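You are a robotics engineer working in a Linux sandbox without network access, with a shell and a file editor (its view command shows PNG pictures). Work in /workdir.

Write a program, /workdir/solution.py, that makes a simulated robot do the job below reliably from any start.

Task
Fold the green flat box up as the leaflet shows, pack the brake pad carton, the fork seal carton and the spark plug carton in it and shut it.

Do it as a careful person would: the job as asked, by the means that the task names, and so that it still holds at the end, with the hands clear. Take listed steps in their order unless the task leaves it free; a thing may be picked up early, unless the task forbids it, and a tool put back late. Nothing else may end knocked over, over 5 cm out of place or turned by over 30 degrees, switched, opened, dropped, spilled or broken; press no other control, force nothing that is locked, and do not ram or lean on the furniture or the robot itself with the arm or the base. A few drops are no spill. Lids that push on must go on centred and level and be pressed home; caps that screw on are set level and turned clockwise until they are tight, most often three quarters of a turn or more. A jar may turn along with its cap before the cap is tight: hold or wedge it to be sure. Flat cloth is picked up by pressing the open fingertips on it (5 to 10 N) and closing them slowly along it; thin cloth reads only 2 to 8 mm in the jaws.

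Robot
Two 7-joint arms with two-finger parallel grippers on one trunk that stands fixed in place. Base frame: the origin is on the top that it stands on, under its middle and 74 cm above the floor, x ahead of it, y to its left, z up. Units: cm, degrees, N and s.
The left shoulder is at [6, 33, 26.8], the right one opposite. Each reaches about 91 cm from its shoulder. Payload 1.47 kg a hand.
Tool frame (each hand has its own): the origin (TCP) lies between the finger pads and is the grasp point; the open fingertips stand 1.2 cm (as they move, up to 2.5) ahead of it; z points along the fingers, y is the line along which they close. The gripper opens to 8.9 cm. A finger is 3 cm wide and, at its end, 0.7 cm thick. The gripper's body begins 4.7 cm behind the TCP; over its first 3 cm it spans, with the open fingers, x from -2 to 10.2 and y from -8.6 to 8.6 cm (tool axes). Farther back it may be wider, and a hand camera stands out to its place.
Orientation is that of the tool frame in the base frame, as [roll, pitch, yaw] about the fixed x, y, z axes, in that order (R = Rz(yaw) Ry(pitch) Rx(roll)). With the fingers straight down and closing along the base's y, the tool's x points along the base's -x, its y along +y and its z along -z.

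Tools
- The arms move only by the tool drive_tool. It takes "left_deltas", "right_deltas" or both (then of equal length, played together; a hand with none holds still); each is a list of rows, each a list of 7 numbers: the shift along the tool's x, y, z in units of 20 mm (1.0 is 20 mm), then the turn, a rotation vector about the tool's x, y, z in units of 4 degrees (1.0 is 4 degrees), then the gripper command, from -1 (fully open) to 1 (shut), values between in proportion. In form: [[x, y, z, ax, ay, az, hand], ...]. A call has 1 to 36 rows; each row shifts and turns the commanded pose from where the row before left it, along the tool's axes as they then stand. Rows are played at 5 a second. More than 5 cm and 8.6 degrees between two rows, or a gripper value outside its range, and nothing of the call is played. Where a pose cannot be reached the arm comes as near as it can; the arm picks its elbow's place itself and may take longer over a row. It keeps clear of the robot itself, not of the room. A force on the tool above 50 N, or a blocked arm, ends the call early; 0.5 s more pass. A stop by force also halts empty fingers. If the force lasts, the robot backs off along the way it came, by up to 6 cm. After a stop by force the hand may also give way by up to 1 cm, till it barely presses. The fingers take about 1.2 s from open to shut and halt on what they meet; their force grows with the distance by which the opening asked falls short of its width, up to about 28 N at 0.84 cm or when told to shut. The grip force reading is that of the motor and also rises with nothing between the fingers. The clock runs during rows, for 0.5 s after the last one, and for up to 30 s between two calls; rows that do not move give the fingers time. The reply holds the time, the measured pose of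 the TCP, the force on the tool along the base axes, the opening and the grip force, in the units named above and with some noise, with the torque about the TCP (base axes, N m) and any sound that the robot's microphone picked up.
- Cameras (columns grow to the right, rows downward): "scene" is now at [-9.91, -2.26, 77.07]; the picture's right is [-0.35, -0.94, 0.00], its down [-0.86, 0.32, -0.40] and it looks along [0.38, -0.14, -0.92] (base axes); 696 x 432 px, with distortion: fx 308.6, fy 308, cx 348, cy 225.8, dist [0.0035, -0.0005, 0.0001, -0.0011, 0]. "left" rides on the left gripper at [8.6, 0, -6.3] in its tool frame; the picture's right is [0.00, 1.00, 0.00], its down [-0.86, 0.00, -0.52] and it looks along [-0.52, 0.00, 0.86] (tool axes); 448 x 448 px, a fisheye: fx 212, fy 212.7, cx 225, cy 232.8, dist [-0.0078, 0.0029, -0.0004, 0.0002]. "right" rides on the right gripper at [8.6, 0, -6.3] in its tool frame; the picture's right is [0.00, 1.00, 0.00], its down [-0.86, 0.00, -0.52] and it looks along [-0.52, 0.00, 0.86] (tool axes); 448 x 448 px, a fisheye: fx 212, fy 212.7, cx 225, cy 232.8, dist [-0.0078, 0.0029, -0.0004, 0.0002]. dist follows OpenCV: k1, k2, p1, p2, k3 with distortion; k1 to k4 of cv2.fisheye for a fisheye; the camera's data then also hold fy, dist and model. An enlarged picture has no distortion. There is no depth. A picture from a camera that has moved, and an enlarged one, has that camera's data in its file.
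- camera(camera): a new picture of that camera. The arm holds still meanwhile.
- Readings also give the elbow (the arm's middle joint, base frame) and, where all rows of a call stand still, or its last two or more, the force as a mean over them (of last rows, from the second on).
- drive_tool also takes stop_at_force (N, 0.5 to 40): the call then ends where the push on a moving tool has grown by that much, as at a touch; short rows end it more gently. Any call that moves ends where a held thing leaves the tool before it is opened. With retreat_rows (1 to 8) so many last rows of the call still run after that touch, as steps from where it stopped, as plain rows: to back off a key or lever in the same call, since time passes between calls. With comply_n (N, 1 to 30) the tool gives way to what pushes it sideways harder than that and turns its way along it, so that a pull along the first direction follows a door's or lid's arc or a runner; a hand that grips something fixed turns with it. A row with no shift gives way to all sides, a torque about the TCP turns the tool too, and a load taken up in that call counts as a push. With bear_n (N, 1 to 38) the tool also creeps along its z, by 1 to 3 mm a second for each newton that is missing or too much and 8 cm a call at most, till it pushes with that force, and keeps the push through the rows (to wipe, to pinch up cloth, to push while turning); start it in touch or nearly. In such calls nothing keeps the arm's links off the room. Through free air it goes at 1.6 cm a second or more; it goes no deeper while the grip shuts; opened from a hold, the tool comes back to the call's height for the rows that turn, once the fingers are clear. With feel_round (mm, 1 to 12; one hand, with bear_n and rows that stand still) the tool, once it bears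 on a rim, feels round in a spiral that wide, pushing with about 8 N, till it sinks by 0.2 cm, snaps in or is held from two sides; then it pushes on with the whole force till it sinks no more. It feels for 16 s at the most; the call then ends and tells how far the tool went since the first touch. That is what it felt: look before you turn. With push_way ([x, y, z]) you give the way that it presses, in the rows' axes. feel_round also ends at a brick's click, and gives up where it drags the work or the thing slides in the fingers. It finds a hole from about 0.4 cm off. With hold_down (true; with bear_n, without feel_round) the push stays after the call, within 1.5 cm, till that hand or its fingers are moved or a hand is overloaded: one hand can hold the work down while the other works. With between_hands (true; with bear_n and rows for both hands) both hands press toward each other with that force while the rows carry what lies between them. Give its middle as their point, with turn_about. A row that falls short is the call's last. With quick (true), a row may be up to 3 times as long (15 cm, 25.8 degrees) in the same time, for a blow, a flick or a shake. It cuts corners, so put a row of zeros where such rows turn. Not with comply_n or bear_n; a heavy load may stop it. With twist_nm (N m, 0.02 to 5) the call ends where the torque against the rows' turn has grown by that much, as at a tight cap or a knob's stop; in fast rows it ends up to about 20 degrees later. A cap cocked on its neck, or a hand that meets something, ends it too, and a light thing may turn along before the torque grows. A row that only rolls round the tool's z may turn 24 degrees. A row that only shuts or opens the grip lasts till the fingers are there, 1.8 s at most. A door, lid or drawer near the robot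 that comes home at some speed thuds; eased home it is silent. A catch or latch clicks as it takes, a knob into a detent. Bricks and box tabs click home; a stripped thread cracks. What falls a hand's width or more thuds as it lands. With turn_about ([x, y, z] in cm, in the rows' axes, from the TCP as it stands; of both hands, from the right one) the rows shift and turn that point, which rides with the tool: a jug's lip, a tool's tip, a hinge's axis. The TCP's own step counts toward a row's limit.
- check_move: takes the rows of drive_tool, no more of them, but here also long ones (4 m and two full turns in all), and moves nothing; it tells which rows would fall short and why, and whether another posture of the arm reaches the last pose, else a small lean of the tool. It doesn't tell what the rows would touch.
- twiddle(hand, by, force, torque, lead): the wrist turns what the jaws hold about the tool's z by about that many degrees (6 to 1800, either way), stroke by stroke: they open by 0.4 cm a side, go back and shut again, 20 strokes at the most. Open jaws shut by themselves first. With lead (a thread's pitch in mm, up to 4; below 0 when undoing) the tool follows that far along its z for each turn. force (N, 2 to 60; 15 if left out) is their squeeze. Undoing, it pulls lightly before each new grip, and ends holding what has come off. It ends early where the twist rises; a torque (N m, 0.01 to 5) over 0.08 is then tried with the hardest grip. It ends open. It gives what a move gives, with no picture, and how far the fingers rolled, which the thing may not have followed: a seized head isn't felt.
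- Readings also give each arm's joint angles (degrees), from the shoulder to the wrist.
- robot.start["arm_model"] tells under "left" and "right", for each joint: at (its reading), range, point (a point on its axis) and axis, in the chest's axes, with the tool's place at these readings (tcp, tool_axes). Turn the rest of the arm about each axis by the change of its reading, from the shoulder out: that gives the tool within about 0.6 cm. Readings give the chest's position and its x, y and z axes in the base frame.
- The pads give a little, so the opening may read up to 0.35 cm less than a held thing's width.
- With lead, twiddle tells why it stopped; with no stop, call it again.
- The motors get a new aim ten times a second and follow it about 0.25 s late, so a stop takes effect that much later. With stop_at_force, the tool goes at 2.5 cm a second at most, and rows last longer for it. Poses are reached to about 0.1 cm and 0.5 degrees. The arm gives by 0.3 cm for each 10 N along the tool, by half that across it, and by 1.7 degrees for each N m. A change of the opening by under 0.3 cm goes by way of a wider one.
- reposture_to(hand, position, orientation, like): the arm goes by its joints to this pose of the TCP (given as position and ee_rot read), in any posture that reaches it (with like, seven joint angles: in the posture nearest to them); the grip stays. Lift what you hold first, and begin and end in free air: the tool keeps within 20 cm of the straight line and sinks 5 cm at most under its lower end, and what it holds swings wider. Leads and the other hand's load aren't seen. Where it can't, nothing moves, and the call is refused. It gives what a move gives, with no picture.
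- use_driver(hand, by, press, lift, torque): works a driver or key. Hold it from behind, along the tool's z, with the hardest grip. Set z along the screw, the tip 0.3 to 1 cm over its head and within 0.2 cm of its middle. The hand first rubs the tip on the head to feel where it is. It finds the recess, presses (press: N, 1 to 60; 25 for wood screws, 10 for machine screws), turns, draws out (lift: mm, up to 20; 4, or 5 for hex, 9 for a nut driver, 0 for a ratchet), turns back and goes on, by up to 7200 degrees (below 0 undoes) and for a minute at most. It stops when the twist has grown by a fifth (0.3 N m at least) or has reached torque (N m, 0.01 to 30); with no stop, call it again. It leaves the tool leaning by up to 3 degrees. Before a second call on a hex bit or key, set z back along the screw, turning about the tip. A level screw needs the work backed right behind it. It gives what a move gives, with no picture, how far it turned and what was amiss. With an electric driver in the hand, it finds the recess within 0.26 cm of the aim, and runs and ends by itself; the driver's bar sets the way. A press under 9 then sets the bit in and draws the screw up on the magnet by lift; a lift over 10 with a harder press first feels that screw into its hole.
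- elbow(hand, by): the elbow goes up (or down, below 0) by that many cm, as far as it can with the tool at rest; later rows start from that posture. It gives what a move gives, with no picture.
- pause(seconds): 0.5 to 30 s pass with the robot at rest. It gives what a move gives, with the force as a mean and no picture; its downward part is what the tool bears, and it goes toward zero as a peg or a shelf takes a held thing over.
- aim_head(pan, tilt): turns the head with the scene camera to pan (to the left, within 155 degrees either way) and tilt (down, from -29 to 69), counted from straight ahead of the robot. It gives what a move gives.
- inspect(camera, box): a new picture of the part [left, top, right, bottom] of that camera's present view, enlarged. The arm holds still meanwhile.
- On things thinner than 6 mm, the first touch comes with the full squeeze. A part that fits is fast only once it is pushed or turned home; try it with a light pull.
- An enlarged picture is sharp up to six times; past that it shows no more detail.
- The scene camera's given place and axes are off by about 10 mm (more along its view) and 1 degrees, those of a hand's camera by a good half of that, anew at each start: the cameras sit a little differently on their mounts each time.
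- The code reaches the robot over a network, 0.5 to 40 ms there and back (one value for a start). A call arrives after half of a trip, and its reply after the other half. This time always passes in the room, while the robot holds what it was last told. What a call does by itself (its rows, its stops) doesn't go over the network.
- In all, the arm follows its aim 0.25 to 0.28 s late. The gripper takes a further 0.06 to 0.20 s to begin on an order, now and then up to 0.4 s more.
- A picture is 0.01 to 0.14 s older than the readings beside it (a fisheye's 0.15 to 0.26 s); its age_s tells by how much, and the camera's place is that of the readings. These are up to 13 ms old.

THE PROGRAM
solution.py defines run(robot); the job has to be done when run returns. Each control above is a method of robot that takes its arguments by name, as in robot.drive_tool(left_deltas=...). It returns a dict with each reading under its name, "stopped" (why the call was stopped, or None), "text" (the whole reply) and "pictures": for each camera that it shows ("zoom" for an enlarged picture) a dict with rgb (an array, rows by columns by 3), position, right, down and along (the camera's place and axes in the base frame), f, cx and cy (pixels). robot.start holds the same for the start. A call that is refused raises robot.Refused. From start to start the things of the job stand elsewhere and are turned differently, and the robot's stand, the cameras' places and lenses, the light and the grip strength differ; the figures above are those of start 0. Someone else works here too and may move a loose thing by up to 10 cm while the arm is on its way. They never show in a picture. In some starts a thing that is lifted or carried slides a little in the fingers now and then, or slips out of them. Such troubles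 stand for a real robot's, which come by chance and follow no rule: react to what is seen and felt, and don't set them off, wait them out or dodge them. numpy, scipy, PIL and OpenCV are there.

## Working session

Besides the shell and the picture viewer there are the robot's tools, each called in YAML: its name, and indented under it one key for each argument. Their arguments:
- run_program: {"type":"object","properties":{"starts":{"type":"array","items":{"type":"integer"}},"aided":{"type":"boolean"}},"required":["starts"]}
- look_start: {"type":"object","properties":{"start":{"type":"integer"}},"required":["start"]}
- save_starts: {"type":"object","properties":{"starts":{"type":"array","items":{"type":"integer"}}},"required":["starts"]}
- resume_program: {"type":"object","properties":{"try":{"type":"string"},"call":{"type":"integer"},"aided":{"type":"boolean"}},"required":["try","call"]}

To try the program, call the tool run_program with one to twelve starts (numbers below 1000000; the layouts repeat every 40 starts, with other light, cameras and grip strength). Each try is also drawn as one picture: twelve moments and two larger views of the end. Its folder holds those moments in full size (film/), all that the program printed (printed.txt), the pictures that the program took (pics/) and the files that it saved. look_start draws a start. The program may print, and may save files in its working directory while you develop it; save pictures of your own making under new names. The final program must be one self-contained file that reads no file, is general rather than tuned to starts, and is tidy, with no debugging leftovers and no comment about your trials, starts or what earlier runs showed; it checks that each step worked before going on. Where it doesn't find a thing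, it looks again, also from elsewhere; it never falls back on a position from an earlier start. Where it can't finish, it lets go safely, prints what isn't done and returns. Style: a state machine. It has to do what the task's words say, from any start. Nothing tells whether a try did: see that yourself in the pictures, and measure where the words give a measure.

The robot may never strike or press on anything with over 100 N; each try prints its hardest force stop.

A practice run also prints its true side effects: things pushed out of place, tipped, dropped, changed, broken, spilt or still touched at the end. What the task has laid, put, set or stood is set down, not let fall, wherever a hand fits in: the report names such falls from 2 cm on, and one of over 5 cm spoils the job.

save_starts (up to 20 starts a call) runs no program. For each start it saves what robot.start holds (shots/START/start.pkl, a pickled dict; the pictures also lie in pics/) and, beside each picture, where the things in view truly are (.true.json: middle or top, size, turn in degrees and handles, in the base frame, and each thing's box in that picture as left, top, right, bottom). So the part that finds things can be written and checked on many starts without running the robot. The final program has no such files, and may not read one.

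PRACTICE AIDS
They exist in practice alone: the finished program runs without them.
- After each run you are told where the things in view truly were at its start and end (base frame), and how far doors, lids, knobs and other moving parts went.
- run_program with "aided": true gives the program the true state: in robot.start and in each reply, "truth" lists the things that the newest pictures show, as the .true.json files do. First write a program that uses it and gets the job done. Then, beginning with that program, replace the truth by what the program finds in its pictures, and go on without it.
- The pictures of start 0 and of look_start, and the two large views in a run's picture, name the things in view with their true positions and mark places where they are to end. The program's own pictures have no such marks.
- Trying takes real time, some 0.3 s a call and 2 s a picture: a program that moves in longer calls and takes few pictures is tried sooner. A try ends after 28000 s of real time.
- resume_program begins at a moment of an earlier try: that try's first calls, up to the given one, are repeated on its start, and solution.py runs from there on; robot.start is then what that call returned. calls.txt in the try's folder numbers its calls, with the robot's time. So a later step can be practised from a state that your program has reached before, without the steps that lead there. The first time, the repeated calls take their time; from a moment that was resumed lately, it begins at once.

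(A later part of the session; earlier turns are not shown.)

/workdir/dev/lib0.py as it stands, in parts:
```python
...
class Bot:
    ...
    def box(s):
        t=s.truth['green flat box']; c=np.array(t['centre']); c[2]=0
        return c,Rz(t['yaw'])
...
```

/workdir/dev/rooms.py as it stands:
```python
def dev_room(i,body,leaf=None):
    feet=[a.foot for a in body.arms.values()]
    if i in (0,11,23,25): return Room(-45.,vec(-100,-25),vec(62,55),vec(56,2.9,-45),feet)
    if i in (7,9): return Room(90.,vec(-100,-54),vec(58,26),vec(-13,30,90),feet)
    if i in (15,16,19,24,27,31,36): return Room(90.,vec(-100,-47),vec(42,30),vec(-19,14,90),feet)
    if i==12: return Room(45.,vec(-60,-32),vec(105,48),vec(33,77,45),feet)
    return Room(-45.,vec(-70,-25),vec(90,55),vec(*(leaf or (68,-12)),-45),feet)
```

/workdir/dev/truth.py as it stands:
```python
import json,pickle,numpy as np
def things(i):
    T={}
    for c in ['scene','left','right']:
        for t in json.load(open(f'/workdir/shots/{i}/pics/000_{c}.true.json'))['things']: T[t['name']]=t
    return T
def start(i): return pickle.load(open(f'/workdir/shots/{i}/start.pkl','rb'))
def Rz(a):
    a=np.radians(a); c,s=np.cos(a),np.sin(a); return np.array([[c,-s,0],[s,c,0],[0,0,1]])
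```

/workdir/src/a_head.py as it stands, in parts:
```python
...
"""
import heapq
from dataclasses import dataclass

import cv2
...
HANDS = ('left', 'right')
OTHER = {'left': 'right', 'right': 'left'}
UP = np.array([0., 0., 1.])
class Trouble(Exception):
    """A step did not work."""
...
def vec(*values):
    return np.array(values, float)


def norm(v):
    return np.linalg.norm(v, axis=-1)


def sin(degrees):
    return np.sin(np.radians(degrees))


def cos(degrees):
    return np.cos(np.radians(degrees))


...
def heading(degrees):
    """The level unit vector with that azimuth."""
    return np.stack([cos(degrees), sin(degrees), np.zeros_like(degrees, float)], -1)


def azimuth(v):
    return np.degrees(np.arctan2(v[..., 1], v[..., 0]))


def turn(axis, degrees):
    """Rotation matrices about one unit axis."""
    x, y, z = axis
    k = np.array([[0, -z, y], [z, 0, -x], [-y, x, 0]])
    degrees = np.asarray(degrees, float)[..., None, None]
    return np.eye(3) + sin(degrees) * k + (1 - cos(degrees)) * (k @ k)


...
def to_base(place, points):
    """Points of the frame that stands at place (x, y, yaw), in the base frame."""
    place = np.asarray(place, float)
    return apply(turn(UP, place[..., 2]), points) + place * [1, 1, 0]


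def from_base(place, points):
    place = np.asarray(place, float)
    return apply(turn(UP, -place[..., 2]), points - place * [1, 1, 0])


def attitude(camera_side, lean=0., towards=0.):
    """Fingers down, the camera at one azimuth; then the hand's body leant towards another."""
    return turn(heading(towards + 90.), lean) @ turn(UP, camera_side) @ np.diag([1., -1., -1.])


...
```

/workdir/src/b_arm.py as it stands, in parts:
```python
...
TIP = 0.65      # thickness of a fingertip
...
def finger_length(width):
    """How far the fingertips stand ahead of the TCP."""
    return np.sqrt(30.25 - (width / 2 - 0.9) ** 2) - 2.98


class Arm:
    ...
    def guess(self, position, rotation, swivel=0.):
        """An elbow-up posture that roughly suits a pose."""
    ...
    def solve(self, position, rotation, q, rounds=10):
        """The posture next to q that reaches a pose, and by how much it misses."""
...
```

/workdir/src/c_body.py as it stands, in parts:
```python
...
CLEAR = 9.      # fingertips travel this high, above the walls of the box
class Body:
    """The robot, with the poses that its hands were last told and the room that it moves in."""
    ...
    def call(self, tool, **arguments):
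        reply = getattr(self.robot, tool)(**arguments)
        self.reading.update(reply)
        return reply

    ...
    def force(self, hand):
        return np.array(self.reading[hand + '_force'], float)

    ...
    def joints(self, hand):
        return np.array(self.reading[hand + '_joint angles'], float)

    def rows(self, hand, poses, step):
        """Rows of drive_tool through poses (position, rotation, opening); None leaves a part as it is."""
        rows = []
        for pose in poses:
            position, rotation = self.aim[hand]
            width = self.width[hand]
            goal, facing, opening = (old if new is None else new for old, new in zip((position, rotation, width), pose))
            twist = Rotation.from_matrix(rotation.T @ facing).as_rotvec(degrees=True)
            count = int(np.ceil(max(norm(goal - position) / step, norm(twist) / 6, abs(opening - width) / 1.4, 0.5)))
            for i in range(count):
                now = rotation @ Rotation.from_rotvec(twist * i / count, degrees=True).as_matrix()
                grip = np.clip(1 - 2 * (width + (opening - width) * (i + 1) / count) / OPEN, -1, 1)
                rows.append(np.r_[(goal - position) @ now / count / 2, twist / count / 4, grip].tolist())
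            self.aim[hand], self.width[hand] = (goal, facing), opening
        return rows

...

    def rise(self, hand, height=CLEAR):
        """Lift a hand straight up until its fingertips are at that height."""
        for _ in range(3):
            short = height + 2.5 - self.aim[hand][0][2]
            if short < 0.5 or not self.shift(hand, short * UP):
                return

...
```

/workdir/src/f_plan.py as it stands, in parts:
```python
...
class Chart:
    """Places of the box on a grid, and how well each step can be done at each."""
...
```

```bash
cd /workdir; python - <<'E'
import re
s=open('src/c_body.py').read()
a=s.index("    def rows(self"); b=s.index("    def rise(self")
s=s[:a]+'''    def course(self, hand, poses, step):
        """Poses (position, rotation, opening) cut into rows' lengths; None leaves a part as it is."""
        course = [(*self.aim[hand], self.width[hand])]
        for pose in poses:
            position, rotation, width = course[-1]
            goal, facing, opening = (old if new is None else new for old, new in zip(course[-1], pose))
            twist = Rotation.from_matrix(rotation.T @ facing).as_rotvec(degrees=True)
            count = int(np.ceil(max(norm(goal - position) / step, norm(twist) / 6, abs(opening - width) / 1.5, 0.5)))
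            course += [(position + share * (goal - position),
                        rotation @ Rotation.from_rotvec(share * twist, degrees=True).as_matrix(),
                        width + share * (opening - width)) for share in np.arange(1, count + 1) / count]
        return course[1:]

    def rows(self, hand, course):
        """The rows of drive_tool for a course."""
        rows = []
        for goal, facing, width in course:
            position, rotation = self.aim[hand]
            twist = Rotation.from_matrix(rotation.T @ facing).as_rotvec(degrees=True)
            rows.append(np.r_[(goal - position) @ rotation / 2, twist / 4, np.clip(1 - 2 * width / OPEN, -1, 1)].tolist())
            self.aim[hand], self.width[hand] = (goal, facing), width
        return rows

    def move(self, hand, poses, step=3., carrying=False, **options):
        """Drive a hand through poses; gives the reason if it was stopped.

        Card that slides off a finger counts as a lost load with the robot, so unless the hand is
        carrying something, both hands take up their course again after such a stop."""
        course, other = self.course(hand, poses, step), OTHER[hand]
        while course:
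            reply = self.call('drive_tool', **{hand + '_deltas': self.rows(hand, course[:36])}, **options)
            if not reply['stopped']:
                course = course[36:]
                continue
            held = self.aim[other]
            self.aim = {each: self.pose(each) for each in HANDS}
            row = re.search(r'row (\\d+).*held thing left', reply['stopped'])
            if carrying or not row:
                return reply['stopped']
            self.move(other, [(*held, None)])
            course = self.course(hand, course[min(int(row[1]), len(course) - 1):], 4)
        return None

    def shift(self, hand, by, step=3., **options):
        return self.move(hand, [(self.aim[hand][0] + by, None, None)], step, **options)

    def lag(self, hand):
        """What has to be added to a position for the hand to get there."""
        return self.aim[hand][0] - self.pose(hand)[0]

    def press(self, hand, pushes, limit=2.):
        """Advance in small steps until the hand pushes along each way with its force; tells if it does."""
        ways, forces = (np.array(part, float) for part in zip(*pushes))
        start, stiffness = self.aim[hand][0], np.full(len(ways), 30.)
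        now = -ways @ self.force(hand)
        for _ in range(12):
            if (np.abs(forces - now) < np.maximum(1.6, 0.14 * forces)).all():
                return True
            steps = np.clip((forces - now) / stiffness, -0.6, np.where(now > 3, 0.6, 0.3))
            if (ways @ (self.aim[hand][0] - start) > limit).any() or self.shift(hand, steps @ ways):
                return False
            before, now = now, -ways @ self.force(hand)
            learnt = (before > 3) & (np.abs(steps) > 0.1)
            stiffness[learnt] = np.clip((now - before)[learnt] / steps[learnt], 15, 120)
        return False

'''+s[b:]
open('src/c_body.py','w').write(s)
s=open('src/a_head.py').read()
s=s.replace("import heapq\n","import heapq\nimport re\n")
open('src/a_head.py','w').write(s)
E
cat > src/e_steps.py <<'E'
# ---------------------------------------------------------------- the steps of the leaflet

CARD = 0.3
SIDE_X, WALL_Y, EAR_Y, LID_Y, WING_X, FLAP_Y, WALL = 9.65, 8.16, 7.81, 12.94, 9.2, 28.24, 4.8
FLOOR_MIDDLE, LID_MIDDLE = vec(0, 0, CARD), vec(0, 21, CARD)


def fingers_at(tip, rotation, width=0.):
    """The pose that puts the middle between the fingertips at a point."""
    return tip - rotation[:, 2] * finger_length(width), rotation, width


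class Step:
    """One hand presses the card on the table at `hold`, leaning towards `away`; the other works."""
    hold, away, grounded = FLOOR_MIDDLE, 0., ()
    variants = (90, -90)

    def keys(self, variant):
        """The poses, in the box frame, that the working hand has to reach; the first is clear of the box."""
        raise NotImplementedError

    def holds(self):
        return [attitude(self.away + swing + side, 25, self.away + swing)
                for swing in (0, 50, -50) for side in (0, 90, -90)]


class Fold(Step):
    """Fold a panel that lies flat: prise its edge off the table, then push it over its crease."""
    lean, grip = 18., 14.

    def __init__(self, name, crease, out, length, angle, hold):
        self.name, self.crease, self.out, self.length, self.angle = name, vec(*crease, 0), out, length, angle
        self.hold, self.away = hold, out + 180
        self.grounded = [self.crease + heading(out) * (length + 1.5)]

    def pose(self, variant, x, z, lean, width=0.):
        """Fingers with their innermost tip edge x out from the crease and z above the table."""
        out = heading(self.out)
        tip = self.crease + x * out + z * UP + (TIP + width / 2) * (out * cos(lean) - UP * sin(lean))
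        return fingers_at(tip, attitude(self.out + variant, lean, self.out), width)

    @staticmethod
    def arc(angle, radius):
        """Where a point of the panel's outer face is (x, z) at a fold angle."""
        return vec(radius * cos(angle) + CARD / 2 * sin(angle), CARD / 2 * (1 - cos(angle)) + radius * sin(angle))

    def path(self):
        return [self.arc(angle, self.length - 1) for angle in np.linspace(55, self.angle, int(self.angle / 15))]

    def keys(self, variant):
        path = self.path()
        return [self.pose(variant, self.length + 1, CLEAR, 0), self.pose(variant, self.length + 1, 0, 0),
                self.pose(variant, *path[0], self.lean),
                self.pose(variant, *max(path, key=lambda point: point[1]), self.lean),
                self.pose(variant, *path[-1], self.lean)]

    def bite(self, job):
        """Wedge the shut fingers against the panel's edge and lift it by friction."""
        body, hand, variant = job.body, job.stance.worker, job.stance.variant
        inward = -heading(self.out + job.place[2])
        job.work([self.pose(variant, self.length + 1.2, CLEAR, 0), self.pose(variant, self.length + 1.2, 0.7, 0)], 3)
        job.slack = body.lag(hand)
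        job.work([self.pose(variant, self.length + 1.2, -0.15, 0)])
        body.press(hand, [(-UP, 4)])
        body.shift(hand, 1.2 * inward, 0.5)
        job.log('edge')
        if not body.press(hand, [(-UP, 4), (inward, self.grip)]):
            return False
        job.log('bitten')
        edge = (job.tip() - self.crease) @ heading(self.out) - TIP
        job.place = job.place - (edge - self.length) * inward
        load = body.lag(hand) - job.slack
        for angle, share in ((10, 1), (20, 1), (30, 0.8), (40, 0.5)):
            position, rotation, _ = self.pose(variant, *self.arc(angle, self.length), angle / 40 * self.lean)
            body.move(hand, [(to_base(job.place, position) + job.slack + share * (load @ inward) * inward, turn(UP, job.place[2]) @ rotation, 0.)], 0.5)
            job.log(f'lift {angle}')
        return body.force(hand) @ inward < -2

    def perform(self, job):
        variant = job.stance.variant
        if not self.bite(job):
            raise Trouble(f'the {self.name} did not come off the table')
        job.work([self.pose(variant, *point, self.lean) for point in self.path()])
        job.log('folded')
        job.body.call('pause', seconds=5)
        job.log('held')
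        back = [self.arc(angle, self.length - 0.5) for angle in np.linspace(self.angle - 15, 70, 5)]
        job.work([self.pose(variant, *point, self.lean) for point in back + [vec(3, CLEAR)]], 2)
        job.log('left')


class Ear(Step):
    """Sweep an ear of a raised side round its upright crease."""
    variants = (0, 90, 180, -90)
    angle = 141

    def __init__(self, name, side, end):
        self.name, self.side, self.end = name, side, end
        self.away = azimuth(vec(-side, -end, 0))

    def pose(self, variant, angle, z=1.5):
        """Shut fingers against the ear's outer face at a fold angle."""
        rotation, mirror = attitude(variant), vec(self.side, self.end, 0)
        along, behind = vec(-sin(angle), cos(angle), 0) * mirror, vec(cos(angle), sin(angle), 0) * mirror
        bulk = np.abs(behind @ rotation[:, :2]) @ [1.5, 1.3] + CARD / 2
        return fingers_at(vec(SIDE_X + 0.2, EAR_Y, 0) * mirror + 3.3 * along + bulk * behind + z * UP, rotation)

    def keys(self, variant):
        return [self.pose(variant, -30, CLEAR), self.pose(variant, -30), self.pose(variant, self.angle)]

    def perform(self, job):
        variant = job.stance.variant
        job.work(self.keys(variant)[:2], 3)
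        job.slack = job.body.lag(job.stance.worker)
        job.work([self.pose(variant, angle) for angle in np.linspace(-15, self.angle, 12)], 1.5)
        job.log('folded')
        job.body.call('pause', seconds=5)
        job.log('held')
        job.work([self.pose(variant, angle) for angle in np.linspace(self.angle - 15, 60, 5)]
                 + [self.pose(variant, 60, CLEAR)], 3)
        job.log('left')


class Front(Fold):
    """Raise the front wall, roll its inner half over the ears and pinch the tabs into their slots."""
    grip = 8.

    def __init__(self):
        super().__init__('front wall', (0, -WALL_Y), -90., 10.05, 90, FLOOR_MIDDLE + [0, 2, 0])

    def path(self):
        raising = [self.arc(angle, self.length - 1) for angle in np.linspace(45, 90, 6)]
        return raising + [vec(-0.2, WALL + 0.2) + self.arc(angle, 3.6) for angle in np.linspace(105, 180, 6)]

    def keys(self, variant):
        return super().keys(variant) + [self.pose(variant, -4, 1.5, 0, 3.5)]


class Lid(Fold):
    """Raise the back wall with the lid, and bring the lid down on the box."""
    grip = 5.

    def __init__(self):
        super().__init__('lid', (0, WALL_Y), 90., FLAP_Y - WALL_Y + CARD / 2, 90, FLOOR_MIDDLE)

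    def path(self):
        raising = [self.arc(angle, self.length - 0.9) for angle in np.linspace(20, 90, 16)]
        return raising + [vec(0, WALL) + self.arc(angle, 14.2) for angle in np.linspace(96, 180, 13)]

    def keys(self, variant):
        return super().keys(variant)[:-1]


def mirrored(half):
    """Points 3 cm apart or less along an outline, of which the right half is given."""
    corners = np.array(half + [(-x, y) for x, y in half[::-1]] + half[:1], float)
    points = np.concatenate([np.linspace(a, b, int(norm(b - a) / 3) + 1, endpoint=False)
                             for a, b in zip(corners, corners[1:])])
    return np.c_[points, np.ones(len(points))]


LID_OUTLINE = [(13.2, 18.3), (13.2, 26.2), (8.5, 28.2), (7.5, 32.2)]
FLAT = mirrored([(9.3, -18.4), (14.4, -13), (14.4, 13)] + LID_OUTLINE)
SIDES_UP = mirrored([(9.3, -18.4), (11, -13.7), (11, 13)] + LID_OUTLINE)
FRONT_UP = mirrored([(10, -8.5), (10, 13)] + LID_OUTLINE)
WINGS_UP = mirrored([(10, -8.5), (10, 28.5)])

STEPS = [  # each with the outline that the card has before it
    (Fold('left side', (-SIDE_X, 0), 180., WALL, 139, FLOOR_MIDDLE), FLAT),
    (Fold('right side', (SIDE_X, 0), 0., WALL, 139, FLOOR_MIDDLE), FLAT),
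    (Ear('left front ear', -1, -1), SIDES_UP), (Ear('right front ear', 1, -1), SIDES_UP),
    (Ear('left back ear', -1, 1), SIDES_UP), (Ear('right back ear', 1, 1), SIDES_UP),
    (Front(), SIDES_UP),
    (Fold('left lid wing', (-WING_X, 22.2), 180., 4., 150, LID_MIDDLE), FRONT_UP),
    (Fold('right lid wing', (WING_X, 22.2), 0., 4., 150, LID_MIDDLE), FRONT_UP),
    (Fold('lid flap', (0, FLAP_Y), 90., 3.96, 168, LID_MIDDLE), FRONT_UP),
    (Lid(), WINGS_UP)]


E
cat > dev/t1.py <<'E'
import sys,time; sys.path.insert(0,'/workdir/dev')
import truth
exec(''.join(open(f'/workdir/src/{n}.py').read() for n in('a_head','b_arm','c_body','e_steps','f_plan'))+open('/workdir/dev/rooms.py').read())
np.set_printoptions(precision=1,suppress=True,linewidth=200)
class R: pass
for i in map(int,sys.argv[1:]):
    r=R(); r.start=truth.start(i); T=truth.things(i); b=Body(r); b.room=dev_room(i,b,T['box leaflet']['centre'][:2] if 'box leaflet' in T else None)
    t=time.time(); ch=Chart(b); box=T['green flat box']
    print('start',i,box['centre'],box['yaw'],round(time.time()-t))
    print(' '*16,' '.join(f'{y:4d}' for y in range(-180,180,15)))
    for (s,o),ra in zip(STEPS,ch.ratings):
        print(f'{s.name:16s}',' '.join(f'{(v>2.5).sum():4d}' for v in ra.reshape(-1,24).T))
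    import pickle; pickle.dump((ch.places,ch.ratings),open(f'/tmp/chart{i}.pkl','wb'))
E
python dev/t1.py 5 11 & python dev/t1.py 31 7; wait
```

```text
start 5 [45.9, -55.3, 0.2] -52.0 50
                 -180 -165 -150 -135 -120 -105  -90  -75  -60  -45  -30  -15    0   15   30   45   60   75   90  105  120  135  150  165
left side          21   19    7   12   11    3    1    0    0    0    0    0    0    0    0    5    6    1    1    3    3    9   10   16
right side          0    0    0    5    6    3    1    0    0    0    3    7    7    7    5    6    1    3    5    4    3    8    3    0
left front ear     29   44   38   37   17    3    1    0    0    0    1    0    2    1   11   24   10    1    5    1    3    4    1    8
right front ear    20   16    7    0    0    0    0    0    0    1    6   17   31   28   24   15    2    0    4    1    0    8   12   18
left back ear      39   49   42   29    7    1    0    0    0    1    5    8    9   12    7    0    0    0    0    0    3   11   18   30
right back ear      6    7   14   23   13    3    1    0    0    0    3    7   16   28   23   18   11    0    0    0    0    0    6    8
front wall         30   37   35   25    1    0    0    0    0    0    0    0    6   26   28   25   10    0    0    0    0    0    9   19
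left lid wing      26   19   12   12    7    1    5    3    2    4    4    4    2    0    0    0    0    0    0    3    7   21   21   22
right lid wing      0    2    5   19   12    9    9    3    2    5    6   11   18   17   15    9    7    5    3    3    0    1    2    0
lid flap           20   33   37   32   16    6    3    2    0    2    9   10   16    9   13   14    3    0    0    0    0    2    0    4
lid                46   69   68   58   31   16    0    0    0    0    5   17   24   21   24   21    6    0    0    0    0    3   16   23
start 11 [32.0, -32.4, 0.2] -69.0 25
                 -180 -165 -150 -135 -120 -105  -90  -75  -60  -45  -30  -15    0   15   30   45   60   75   90  105  120  135  150  165
left side           9    8    9    9    8    1    0    0    0    0    0    0    0    0    0    1    2    0    1    1    2    0    0    8
right side          0    0    0    0    0    1    0    0    0    0    0    0    2    1    6    8    3    2    5    4    2    3    2    1
left front ear     10   17   21   26   14    2    0    0    0    0    0    0    0    0    4   19    8    0    2    1    2    4    0    2
right front ear     9    8    4    0    0    0    0    0    0    1    1    3    9   12   13   15    4    0    1    1    0    4    7   10
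left back ear      16   27   27   24   12    2    0    0    0    1    2    2    3    1    1    1    0    0    0    0    0    4    6   10
right back ear      0    0    1   11    8    1    0    0    0    0    0    0    5   11   13   17   10    0    0    0    0    0    0    0
front wall         16   24   22   19    4    0    0    0    0    0    0    0    0    1    1    1    0    0    0    0    0    1    5    9
left lid wing       6   11   11   12    9    4    4    6    6    7    3    3    2    0    0    0    0    0    0    0    3    5    2    1
right lid wing      0    0    0    7    7    6    3    1    2    5    4    5    9    7    4    1    4    3    1    1    2    0    0    0
lid flap            7   13   19   16   10    5    4    3    0    0    0    2    9    7    7    9    1    0    0    0    0    0    0    3
lid                10   15   15   16    7    7    3    0    0    1    3    4   13   15   14   17    2    0    0    0    0    0    3    6
start 31 [30.4, 18.9, 0.2] 92.0 40
                 -180 -165 -150 -135 -120 -105  -90  -75  -60  -45  -30  -15    0   15   30   45   60   75   90  105  120  135  150  165
left side           4   15   13   10    8    5    4    2    3    4    0    0    9    8    0    1    2    1    2    1    2    1    0    5
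right side          9    0    0    4    3    2    4    5    8   10   13   15    4    5    0    1    1    1    5    4    2    1    0    8
left front ear     60   44   16   12    8    5    3    1    0    0    0    6   16   11    0    1    0    1    3    1    2    3    6   33
right front ear    20    6    0    0    0    1    3    5    8   11   14   42   57   39    8    3    2    1    2    1    0    1    3   19
left back ear      57   41   20   17   12    8    8    7    5   10    6   18   20   16    3    1    0    0    0    0    0    2    8   43
right back ear     20   15    5   10    5    7    8    8   12   18   19   35   50   41    9    2    0    0    0    0    0    1    3   16
front wall         37   20    6    0    0    0    0    0    0    0    4   13   34   36    8    0    0    0    0    0    0    0    8   35
left lid wing      22    8    5    2    3    6    9    6    8   10   15   15    9    0    0    0    0    0    0    0    0    0    1   28
right lid wing      8   11   13   13    9    6    9    6    3    2    5    8   25   34    1    0    0    0    0    0    0    0    0    0
lid flap           35   42   32   12    3    0    0    0    3   11   22   35   28    7    0    0    0    0    0    0    0    0    0    4
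lid                53   51   37    5    1    0    0    0    1    3   24   33   33   14    4    0    0    0    0    0    0    0    3   19
start 7 [29.7, 40.5, 0.2] 124.0 94
                 -180 -165 -150 -135 -120 -105  -90  -75  -60  -45  -30  -15    0   15   30   45   60   75   90  105  120  135  150  165
left side          31   50   46   45   43   40   32   23   17   23   15   20   31   32   14    8    3   12   14   13   10   22   19   36
right side         31   20   15   23   18   23   32   40   43   45   46   50   31   36   19   22    8   13   18   16    5    8   14   32
left front ear    100   90   58   48   35   23   19   17   13   11   13   26   45   47   25   23    8   12   15   13   10   22   36   72
right front ear    45   26   13   10   13   17   19   23   35   48   58   90  100   72   36   21    8   12   14   13    8   23   25   47
left back ear      96   76   54   52   45   41   39   42   41   37   28   42   45   37   19    9    4    7   11   12    8   25   46   90
right back ear     45   41   28   37   41   42   39   41   45   51   54   76   96   90   46   24    8   12   11    7    4    9   19   37
front wall         80   54   23   14    7    2    2    2    7   14   23   54   84   86   45    8    0    0    0    0    0    8   45   86
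left lid wing      52   28   22   21   21   37   41   38   43   40   32   33   29   16    0    0    0    0    1    3    0    9   28   67
right lid wing     29   33   32   41   43   38   41   37   21   21   22   28   51   67   28    9    0    3    1    0    0    0    0   16
lid flap           71   79   63   40   21    6    0    6   21   40   63   78   68   33    7    0    0    0    0    0    0    0    7   34
lid                99   98   81   33   16    8    0    8   16   32   75   84   81   45   14    6    0    0    0    0    0    6   19   60
```

```bash
cd /workdir; mkdir -p old; cp src/e_steps.py old/e_steps_two_arm.py; cp src/f_plan.py old/f_plan_two_arm.py
cat > dev/probe.py <<'E'
np.set_printoptions(precision=2, suppress=True, linewidth=220)
CARD=0.3
def fingers_at(tip, rotation, width=0.):
    return tip - rotation[:, 2] * finger_length(width), rotation, width
class P:
    def __init__(s,robot,hand):
        s.b=Body(robot); s.h=hand; s.T={}; s.note(robot.start); call=s.b.call
        def c(tool,**k):
            r=call(tool,**k); s.note(r)
            if r.get('stopped'): print('   STOP',r['stopped'][:110])
            if r.get('sound'): print('   SOUND',r['sound'])
            return r
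        s.b.call=c; s.locate()
    def note(s,r):
        for t in r.get('truth') or []: s.T[t['name']]=t
    def locate(s):
        t=s.T['green flat box']; s.place=vec(*t['centre'][:2],t['yaw'])
    def placed(s,p): return to_base(s.place,p[0]),turn(UP,s.place[2])@p[1],p[2]
    def go(s,poses,step=1.,add=0,**k):
        return s.b.move(s.h,[(q[0]+add,q[1],q[2]) for q in map(s.placed,poses)],step,**k)
    def jump(s,pose):
        p,R,w=s.placed(pose); arm=s.b.arms[s.h]; q,miss=arm.solve(p,R,arm.guess(p,R)); s.b.swing(s.h,q); s.b.move(s.h,[(p,R,w)])
    def see(s,side=90,at=(0,5,36)):
        R=turn(heading(side+90),0)@attitude(side,31,side+180); s.jump((vec(*at)-8.6*R[:,0]+6.3*R[:,2],R,None)); s.b.call('camera',camera=s.h); s.locate()
    def angles(s):
        b=s.T['green flat box']; ab=lambda n:''.join(w[0] for w in n[15:].split()).upper()
        return f"{b['centre']} {b['yaw']:.0f} t{b['tilt']} "+' '.join(f"{ab(n)}={t['now']:.0f}" for n,t in sorted(s.T.items()) if 'now' in t and abs(t['now'])>0.9)
class Compass:
    def __init__(s,p,crease,out,L,variant=90): s.p,s.c,s.out,s.L,s.v=p,vec(*crease,0),out,L,variant; s.add=np.zeros(3)
    def pose(s,a,tau,w,z=CARD):
        o=heading(s.out); u=o*cos(tau)+UP*sin(tau)
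        return fingers_at(s.c-(a+TIP)*o+z*UP+(TIP+w/2)*u,attitude(s.out+s.v,-tau,s.out),w)
    def state(s):
        b,h=s.p.b,s.p.h; pos,R=b.pose(h); w=b.opening(h); o=heading(s.out+s.p.place[2]); c=to_base(s.p.place,s.c)
        y=R[:,1]*np.sign(R[:,1]@o); m=pos+R[:,2]*finger_length(w)-c; A=m-y*w/2; B=m+y*w/2
        F=b.force(h); M=np.array(b.reading[h+'_torque']); Mt=M*100-np.cross(R[:,2]*finger_length(w),F)
        return vec(A@o,A[2]),vec(B@o,B[2]),vec(F@o,F[2]),w,np.degrees(np.arcsin(y[2])),Mt@np.cross(o,UP)
    def log(s,tag):
        A,B,F,w,tau,M=s.state()
        print(f"{tag:10s} A{A} B{B} F{F.round(1)} M{M:.0f} w{w} g{s.p.b.reading[s.p.h+'_finger_force']} tau{tau:.1f} |",s.p.angles())
    def go(s,L,step=1.): return s.p.go([s.pose(*x) for x in L],step,s.add)
    def edge(s,th): return vec(s.L*cos(th)+0.15*sin(th),0.15*(1-cos(th))+s.L*sin(th))
E
cat > dev/p1.py <<'E'
def run(robot):
    p=P(robot,'right'); b=p.b; p.see(0)
    k=Compass(p,(9.65,0),0.,4.8); a=2.8; w=8.4; t0=-2.2
    p.jump(k.pose(a,t0,w,6)); k.go([(a,t0,w,0.8)],3); k.log('near')
    k.add=b.lag(p.h); k.go([(a,t0,w,-0.3)]); k.log('down')
    b.press(p.h,[(-UP,22)]); k.log('press')
    k.add=b.aim[p.h][0]-p.placed(k.pose(a,t0,w))[0]; print(k.add)
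    for i in range(3):
        A,B,F,ww,tau,M=k.state(); share=0.5+M/F[1]/(ww+TIP); print('share B',share)
        if 0.08<share<0.25: break
        t0+=(share-0.16)*2.5; k.go([(a,t0,w)]); k.log('level')
    for w in (7.6,7.1,6.6):
        k.go([(a,t0,w)]); k.log(f'w {w}')
    over=1.0
    for th in (8,16,24,34,45):
        e=k.edge(th)-vec(-a-TIP,CARD); k.go([(a,azimuth(e),norm(e)-TIP-over)]); k.log(f'th {th}')
    b.call('pause',seconds=2); k.log('held')
    e=k.edge(20)-vec(-a-TIP,CARD); k.go([(a,azimuth(e),norm(e)-TIP+0.5),(a,0,8.)]); k.log('back')
E
cat > dev/mk.sh <<'E'
#!/bin/bash
cd /workdir; cat src/a_head.py src/b_arm.py src/c_body.py dev/probe.py dev/$1.py > solution.py; python -m py_compile solution.py
E
chmod +x dev/mk.sh; dev/mk.sh p1
```

```text
(no output)
```

run_program:
  starts: [8]
  aided: true

```text
start 8: the program ran to its end; ended at 27 s after 21 calls; force stops 1, the hardest at 50 N; side effects: order box is still touched; picture: runs/033_start8/film.png
truly, at the start (base frame, cm): green flat box middle [45.3, -57.2, 0.2], turned -42.0 degrees; brake pad carton middle [38.1, -23.2, 1.1], turned 88.0 degrees; green flat box inside top [45.4, -57.1, 0.3], turned -42.0 degrees; fork seal carton middle [49.4, -25.4, 1.0], turned -25.0 degrees; spark plug carton middle [31.3, -40.5, 1.2], turned 74.0 degrees; green flat box inner wall middle [34.6, -69.1, 0.2], turned to 0.0 degrees (shut 90.0, open 0.0); green flat box left front ear middle [29.2, -57.1, 0.2], turned to -0.0 degrees (shut 90.0, open 0.0); green flat box wall top middle [36.4, -67.1, 0.2], turned to -0.0 degrees (shut 90.0, open 0.0); green flat box front wall middle [38.2, -65.1, 0.2], turned to -0.0 degrees (shut 90.0, open 0.0); box leaflet middle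 [75.3, -17.6, 13.3], turned -45.0 degrees; green flat box left lid wing middle [51.1, -34.3, 0.2], turned to 0.0 degrees (shut 90.0, open 0.0); green flat box left side middle [36.3, -49.1, 0.2], turned to 0.0 degrees (shut 90.0, open 0.0); green flat box right front ear middle [47.0, -73.3, 0.2], turned to -0.0 degrees (shut 90.0, open 0.0); green flat box left back ear middle [43.4, -41.3, 0.2], turned to 0.0 degrees (shut 90.0, open 0.0); green flat box lid flap middle [65.6, -34.8, 0.2], turned to 0.0 degrees (shut 90.0, open 0.0)
truly, at the end (base frame, cm): green flat box middle [45.1, -56.9, 0.2], turned -42.0 degrees; brake pad carton middle [38.1, -23.2, 1.1], turned 88.0 degrees; green flat box inside top [45.2, -56.7, 0.3], turned -42.0 degrees; fork seal carton middle [49.4, -25.4, 1.0], turned -25.0 degrees; spark plug carton middle [31.3, -40.5, 1.2], turned 74.0 degrees; green flat box right side middle [54.0, -64.9, 0.2], turned to 0.0 degrees (shut 90.0, open 0.0); green flat box right back ear middle [61.1, -57.1, 0.2], turned to 0.4 degrees (shut 90.0, open 0.0); green flat box right front ear middle [46.8, -72.9, 0.2], turned to 0.6 degrees (shut 90.0, open 0.0); green flat box back wall middle [52.2, -49.0, 0.2], turned to 0.0 degrees (shut 90.0, open 0.0); green flat box front wall middle [38.0, -64.7, 0.2], turned to 0.1 degrees (shut 90.0, open 0.0); green flat box wall top middle [36.2, -66.7, 0.2], turned to 0.0 degrees (shut 90.0, open 0.0); green flat box inner wall middle [34.4, -68.7, 0.2], turned to -0.0 degrees (shut 90.0, open 0.0); green flat box right lid wing middle [67.3, -48.7, 0.2], turned to 0.1 degrees (shut 90.0, open 0.0); green flat box lid middle [58.9, -41.5, 0.2], turned to -0.0 degrees (shut 90.0, open 0.0); green flat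 box left side middle [36.1, -48.8, 0.2], turned to 0.1 degrees (shut 90.0, open 0.0); green flat box left back ear middle [43.2, -41.0, 0.2], turned to 0.3 degrees (shut 90.0, open 0.0)
truly, parts that move: green flat box inner wall turns from 90 (shut) to 0 (open) degrees: 0 at the start, 0 to 0 on the way, -0 at the end; green flat box left front ear turns from 90 (shut) to 0 (open) degrees: -0 at the start, -0 to -0 on the way, -0 at the end; green flat box wall top turns from 90 (shut) to 0 (open) degrees: -0 at the start, -0 to -0 on the way, 0 at the end; green flat box front wall turns from 90 (shut) to 0 (open) degrees: -0 at the start, -0 to 0.4 on the way, 0.1 at the end; green flat box left lid wing turns from 90 (shut) to 0 (open) degrees: 0 at the start, 0 to 0 on the way, 0 at the end; green flat box left side turns from 90 (shut) to 0 (open) degrees: 0 at the start, 0 to 0.2 on the way, 0.1 at the end; green flat box right front ear turns from 90 (shut) to 0 (open) degrees: -0 at the start, -0 to 0.6 on the way, 0.6 at the end; green flat box left back ear turns from 90 (shut) to 0 (open) degrees: 0 at the start, 0 to 0.3 on the way, 0.3 at the end
near       A[-2.88  0.89] B[5.53 0.56] F[0.6 0.4] M-2 w8.41 g0.0 tau-2.2 | [45.3, -57.2, 0.2] -42 t0 
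down       A[-2.78  0.28] B[ 5.83 -0.06] F[-2.2 11. ] M-21 w8.61 g5.9 tau-2.3 | [45.3, -57.3, 0.2] -42 t0 
press      A[-2.74  0.29] B[ 6.14 -0.18] F[-7. 21.] M-64 w8.89 g12.3 tau-3.0 | [45.4, -57.3, 0.2] -42 t0 
[ 0.08 -0.02 -1.53]
share B 0.1806024179469899
w 7.6      A[-2.35  0.25] B[5.55 0.  ] F[-3.6 21. ] M-23 w7.91 g10.1 tau-1.8 | [45.6, -57.5, 0.2] -42 t0 
w 7.1      A[-2.09  0.25] B[5.33 0.03] F[ 4.2 15.8] M-48 w7.43 g10.5 tau-1.7 | [45.7, -57.6, 0.2] -42 t0 
   STOP stopped in row 1 (right hand): the force on the tool passed its limit at 50 N (the readings are from after the
w 6.6      A[-1.71  0.28] B[4.77 0.03] F[-0.5  3.9] M-19 w6.49 g0.3 tau-2.2 | [45.3, -57.1, 0.2] -42 t0 
th 8       A[-2.35 -0.16] B[4.83 0.26] F[ 4.9 13.5] M-41 w7.19 g14.3 tau3.3 | [45.3, -57.1, 0.2] -42 t0 RS=1
th 16      A[-2.56 -0.6 ] B[4.17 0.34] F[0.3 9.6] M9 w6.8 g4.3 tau8.0 | [44.9, -56.6, 0.2] -42 t0 
th 24      A[-2.82 -0.95] B[3.64 0.46] F[2.  3.4] M-4 w6.61 g0.8 tau12.3 | [44.9, -56.6, 0.2] -42 t0 
   STOP stopped in row 1 (right hand): the held thing left the tool; the commanded pose is now the measured one
th 34      A[-2.82 -0.89] B[3.2  1.02] F[0.2 3.3] M-9 w6.32 g0.1 tau17.6 | [44.7, -56.5, 0.2] -42 t0 
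th 45      A[-2.94 -0.87] B[2.65 1.62] F[-1.7  3.7] M-9 w6.12 g0.8 tau24.0 | [44.6, -56.4, 0.2] -42 t0 
held       A[-2.94 -0.87] B[2.65 1.62] F[-0.6  3.9] M-11 w6.12 g1.1 tau24.0 | [44.6, -56.4, 0.2] -42 t0 
back       A[-2.47 -0.39] B[ 5.86 -0.23] F[ 2.6 11.5] M19 w8.33 g6.2 tau1.1 | [45.1, -56.9, 0.2] -42 t0
```

```bash
cd /workdir; ls runs/033_start8/film; cat runs/033_start8/calls.txt | cut -c1-150 | tail -14; python -c "
from PIL import Image; im=Image.open('runs/033_start8/film.png'); print(im.size)"
```

```text
00_0s.png
01_0s.png
02_6s.png
03_6s.png
04_12s.png
05_12s.png
06_18s.png
07_18s.png
08_25s.png
09_25s.png
10_27s.png
11_27s.png
8 10.2 s drive_tool
9 10.9 s drive_tool
10 12.2 s drive_tool
11 13.6 s drive_tool
12 14.6 s drive_tool
13 16.1 s drive_tool
14 16.8 s drive_tool
15 18.1 s drive_tool
16 19.1 s drive_tool
17 19.8 s drive_tool
18 20.6 s drive_tool
19 22.1 s drive_tool
20 24.6 s pause
21 26.7 s drive_tool
(1280, 1000)
```

View /workdir/runs/033_start8/film.png

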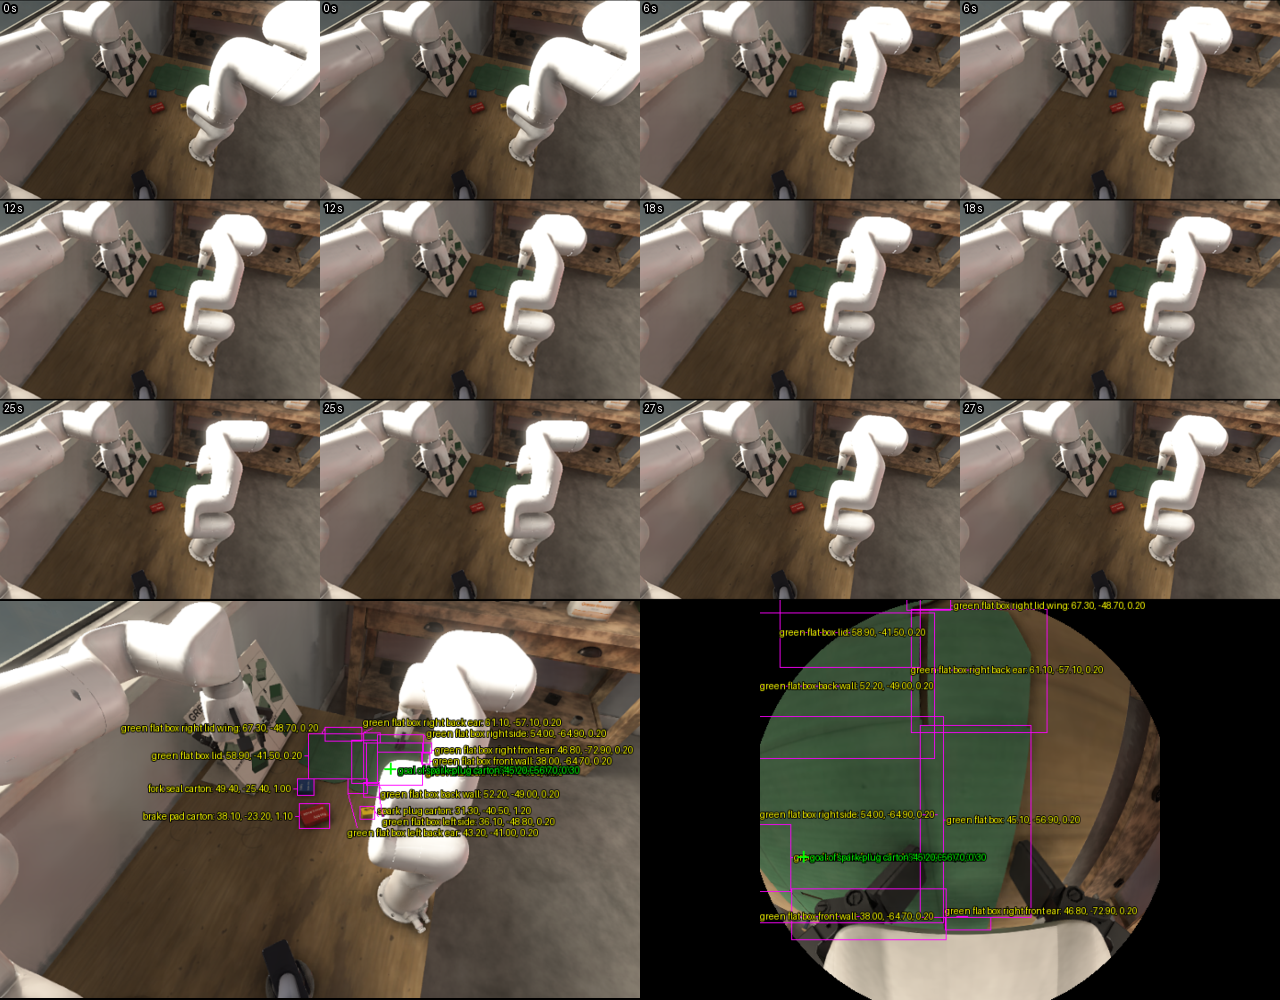

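```bash
cd /workdir; cat > dev/probe.py <<'E'
np.set_printoptions(precision=2, suppress=True, linewidth=220)
class St: pass
class P:
    def __init__(s,robot):
        s.body=s.b=Body(robot); s.T={}; s.note(robot.start); call=s.b.call; s.stance=St(); s.slack=np.zeros(3)
        def c(tool,**k):
            r=call(tool,**k); s.note(r)
            if r.get('stopped'): print('   STOP',r['stopped'][:110])
            if r.get('sound'): print('   SOUND',r['sound'])
            return r
        s.b.call=c; s.locate()
    def note(s,r):
        for t in r.get('truth') or []: s.T[t['name']]=t
    def locate(s):
        t=s.T['green flat box']; s.place=vec(*t['centre'][:2],t['yaw'])
    def placed(s,p): return to_base(s.place,p[0]),turn(UP,s.place[2])@p[1],p[2]
    def go(s,h,poses,step=1.,add=0,**k):
        return s.b.move(h,[(q[0]+add,q[1],q[2]) for q in map(s.placed,poses)],step,**k)
    def work(s,poses,step=1.): return s.go(s.stance.worker,poses,step,s.slack)
    def tip(s,h=None):
        h=h or s.stance.worker; p,R=s.b.pose(h); return from_base(s.place,p+R[:,2]*finger_length(s.b.opening(h)))
    def jump(s,h,pose):
        p,R,w=s.placed(pose); arm=s.b.arms[h]; q,miss=arm.solve(p,R,arm.guess(p,R)); s.b.swing(h,q); s.b.move(h,[(p,R,w)])
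    def see(s,h,side=90,at=(0,5,36)):
        R=attitude(side,31,side+180); s.jump(h,(vec(*at)-8.6*R[:,0]+6.3*R[:,2],R,None)); s.b.call('camera',camera=h); s.locate()
    def hold(s,h,at,R,F=22):
        drop=1.5*abs(R[2,0])+TIP*abs(R[2,1]); s.jump(h,fingers_at(vec(*at)+UP*CLEAR,R))
        s.go(h,[fingers_at(vec(*at)+UP*(drop+0.5),R)],3); s.go(h,[fingers_at(vec(*at)+UP*(drop-0.4),R)]); s.b.press(h,[(-UP,F)])
    def angles(s):
        b=s.T['green flat box']; ab=lambda n:''.join(w[0] for w in n[15:].split()).upper()
        return f"{b['centre']} {b['yaw']:.0f} t{b['tilt']} "+' '.join(f"{ab(n)}={t['now']:.0f}" for n,t in sorted(s.T.items()) if 'now' in t and abs(t['now'])>0.9)
    def log(s,tag):
        h=s.stance.worker; R=turn(UP,-s.place[2])
        print(f"{tag:9s} t{s.b.reading['clock']:.0f} tip{s.tip()} F{(R@s.b.force(h)).round(1)} H{(R@s.b.force(OTHER[h])).round(0)} w{s.b.opening(h)} |",s.angles())
E
cat > dev/p2.py <<'E'
def run(robot):
    p=P(robot); b=p.b
    b.move('left',[(vec(35,5,30),None,0)])
    p.see('right',0,(6,3,36)); b.move('right',[(vec(42,-45,25),None,0)])
    p.hold('left',(-1,3,CARD),attitude(170,35,170+0)@turn(UP,180))
    step=Fold('right side',(SIDE_X,3),0.,WALL,139,FLOOR_MIDDLE)
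    p.stance.worker,p.stance.variant='right',90
    p.jump('right',step.keys(90)[0]); print(b.joints('left'),b.joints('right'))
    step.perform(p)
    step=Ear('right back ear',1,1); p.stance.variant=90; p.locate()
    step.perform(p); b.call('pause',seconds=2); p.log('end')
E
cat > dev/mk.sh <<'E'
#!/bin/bash
cd /workdir; cat src/a_head.py src/b_arm.py src/c_body.py src/e_steps.py dev/probe.py dev/$1.py > solution.py; python -m py_compile solution.py
E
dev/mk.sh p2
```

```text
(no output)
```

run_program:
  starts: [11]
  aided: true

```text
start 11: the program crashed; ended at 28 s after 24 calls; force stops 0; side effects: order box is still touched; picture: runs/034_start11/film.png
truly, at the start (base frame, cm): green flat box middle [32.0, -32.4, 0.2], turned -69.0 degrees; brake pad carton middle [21.6, -6.3, 1.1], turned -16.0 degrees; green flat box inside top [32.1, -32.4, 0.3], turned -69.0 degrees; fork seal carton middle [9.3, -11.4, 1.0], turned -138.0 degrees; spark plug carton middle [20.8, 11.3, 1.2], turned 39.0 degrees; box leaflet middle [56.0, 2.9, 13.3], turned -45.0 degrees; green flat box left lid wing middle [47.5, -14.6, 0.2], turned to 0.0 degrees (shut 90.0, open 0.0); green flat box right side middle [36.3, -43.7, 0.2], turned to 0.0 degrees (shut 90.0, open 0.0); green flat box right back ear middle [46.1, -39.9, 0.2], turned to 0.0 degrees (shut 90.0, open 0.0); green flat box left back ear middle [37.4, -17.4, 0.2], turned to 0.0 degrees (shut 90.0, open 0.0); green flat box back wall middle [41.8, -28.6, 0.2], turned to -0.0 degrees (shut 90.0, open 0.0); green flat box right front ear middle [26.3, -47.6, 0.2], turned to -0.0 degrees (shut 90.0, open 0.0); green flat box right lid wing middle [55.5, -35.2, 0.2], turned to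 0.0 degrees (shut 90.0, open 0.0); green flat box front wall middle [22.1, -36.3, 0.2], turned to -0.0 degrees (shut 90.0, open 0.0); green flat box lid middle [51.2, -25.0, 0.2], turned to 0.0 degrees (shut 90.0, open 0.0); green flat box lid flap middle [60.2, -21.6, 0.2], turned to 0.0 degrees (shut 90.0, open 0.0)
truly, at the end (base frame, cm): green flat box middle [32.1, -32.8, 0.2], turned -69.0 degrees; brake pad carton middle [21.6, -6.3, 1.1], turned -16.0 degrees; green flat box inside top [32.3, -32.8, 0.3], turned -69.0 degrees; fork seal carton middle [9.3, -11.4, 1.0], turned -138.0 degrees; spark plug carton middle [20.8, 11.3, 1.2], turned 39.0 degrees; green flat box right side middle [36.5, -44.1, 0.5], turned to 7.7 degrees (shut 90.0, open 0.0); green flat box back wall middle [42.0, -29.0, 0.2], turned to 0.1 degrees (shut 90.0, open 0.0); green flat box right back ear middle [46.3, -40.2, 0.5], turned to 0.1 degrees (shut 90.0, open 0.0); green flat box left side middle [27.8, -21.6, 0.2], turned to 0.1 degrees (shut 90.0, open 0.0); green flat box left back ear middle [37.6, -17.8, 0.2], turned to 0.2 degrees (shut 90.0, open 0.0); green flat box front wall middle [22.3, -36.7, 0.2], turned to 0.1 degrees (shut 90.0, open 0.0); green flat box right front ear middle [26.5, -47.9, 0.5], turned to 0.0 degrees (shut 90.0, open 0.0); green flat box wall top middle [19.7, -37.7, 0.2], turned to -0.0 degrees (shut 90.0, open 0.0); green flat box left front ear middle [17.8, -25.5, 0.2], turned to -0.0 degrees (shut 90.0, open 0.0); green flat box lid middle [51.4, -25.4, 0.2], turned to -0.1 degrees (shut 90.0, open 0.0); green flat box right lid wing middle [55.7, -35.5, 0.2], turned to 0.0 degrees (shut 90.0, open 0.0)
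truly, parts that move: green flat box left lid wing turns from 90 (shut) to 0 (open) degrees: 0 at the start, 0 to 0 on the way, 0 at the end; green flat box right side turns from 90 (shut) to 0 (open) degrees: 0 at the start, 0 to 23.5 on the way, 7.7 at the end; green flat box right back ear turns from 90 (shut) to 0 (open) degrees: 0 at the start, 0 to 0.1 on the way, 0.1 at the end; green flat box left back ear turns from 90 (shut) to 0 (open) degrees: 0 at the start, 0 to 0.2 on the way, 0.2 at the end; green flat box back wall turns from 90 (shut) to 0 (open) degrees: -0 at the start, -0 to 0.1 on the way, 0.1 at the end; green flat box right front ear turns from 90 (shut) to 0 (open) degrees: -0 at the start, -0 to -0 on the way, 0 at the end; green flat box right lid wing turns from 90 (shut) to 0 (open) degrees: 0 at the start, 0 to 0 on the way, 0 at the end; green flat box front wall turns from 90 (shut) to 0 (open) degrees: -0 at the start, -0 to 0.1 on the way, 0.1 at the end
[ 51.1  44.9  17.  105.1  14.7  -3.3 -34.5] [-19.3  -8.5  -1.7 146.9  -0.7  41.6 -41.2]
edge      t22 tip[15.44  3.02  0.01] F[ 8.5 -1.6  0.6] H[-7. -1. 23.] w0.02 | [32.1, -32.8, 0.2] -69 t0 
bitten    t24 tip[15.38  3.05 -0.01] F[15.3 -5.7  3.5] H[-8. -0. 22.] w0.02 | [32.1, -32.8, 0.2] -69 t0 
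lift 10   t25 tip[14.91  3.07  1.03] F[13.4 -1.9  0.3] H[-8. -1. 23.] w0.02 | [32.1, -32.8, 0.2] -69 t0 RS=13
lift 20   t26 tip[14.63  3.1   1.84] F[12.  -2.6  0.8] H[-8. -1. 23.] w0.02 | [32.1, -32.8, 0.2] -69 t0 RS=24
lift 30   t27 tip[13.77  3.    2.29] F[ 0.9 -0.   0.1] H[-8. -1. 23.] w0.02 | [32.1, -32.8, 0.2] -69 t0 RS=8
lift 40   t28 tip[13.63  3.03  2.95] F[ 0.5  0.9 -0.4] H[-8. -0. 22.] w0.02 | [32.1, -32.8, 0.2] -69 t0 RS=8
Traceback (most recent call last):
  File "solution.py", line 619, in run
    step.perform(p)
    ~~~~~~~~~~~~^^^
  File "solution.py", line 479, in perform
    raise Trouble(f'the {self.name} did not come off the table')
<run_path>.Trouble: the right side did not come off the table
```

```bash
cd /workdir; cat runs/034*/printed.txt | cut -c1-200
```

```text
[ 51.1  44.9  17.  105.1  14.7  -3.3 -34.5] [-19.3  -8.5  -1.7 146.9  -0.7  41.6 -41.2]
edge      t22 tip[15.44  3.02  0.01] F[ 8.5 -1.6  0.6] H[-7. -1. 23.] w0.02 | [32.1, -32.8, 0.2] -69 t0 
bitten    t24 tip[15.38  3.05 -0.01] F[15.3 -5.7  3.5] H[-8. -0. 22.] w0.02 | [32.1, -32.8, 0.2] -69 t0 
lift 10   t25 tip[14.91  3.07  1.03] F[13.4 -1.9  0.3] H[-8. -1. 23.] w0.02 | [32.1, -32.8, 0.2] -69 t0 RS=13
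lift 20   t26 tip[14.63  3.1   1.84] F[12.  -2.6  0.8] H[-8. -1. 23.] w0.02 | [32.1, -32.8, 0.2] -69 t0 RS=24
lift 30   t27 tip[13.77  3.    2.29] F[ 0.9 -0.   0.1] H[-8. -1. 23.] w0.02 | [32.1, -32.8, 0.2] -69 t0 RS=8
lift 40   t28 tip[13.63  3.03  2.95] F[ 0.5  0.9 -0.4] H[-8. -0. 22.] w0.02 | [32.1, -32.8, 0.2] -69 t0 RS=8
Traceback (most recent call last):
  File "solution.py", line 619, in run
    step.perform(p)
    ~~~~~~~~~~~~^^^
  File "solution.py", line 479, in perform
    raise Trouble(f'the {self.name} did not come off the table')
<run_path>.Trouble: the right side did not come off the table
```

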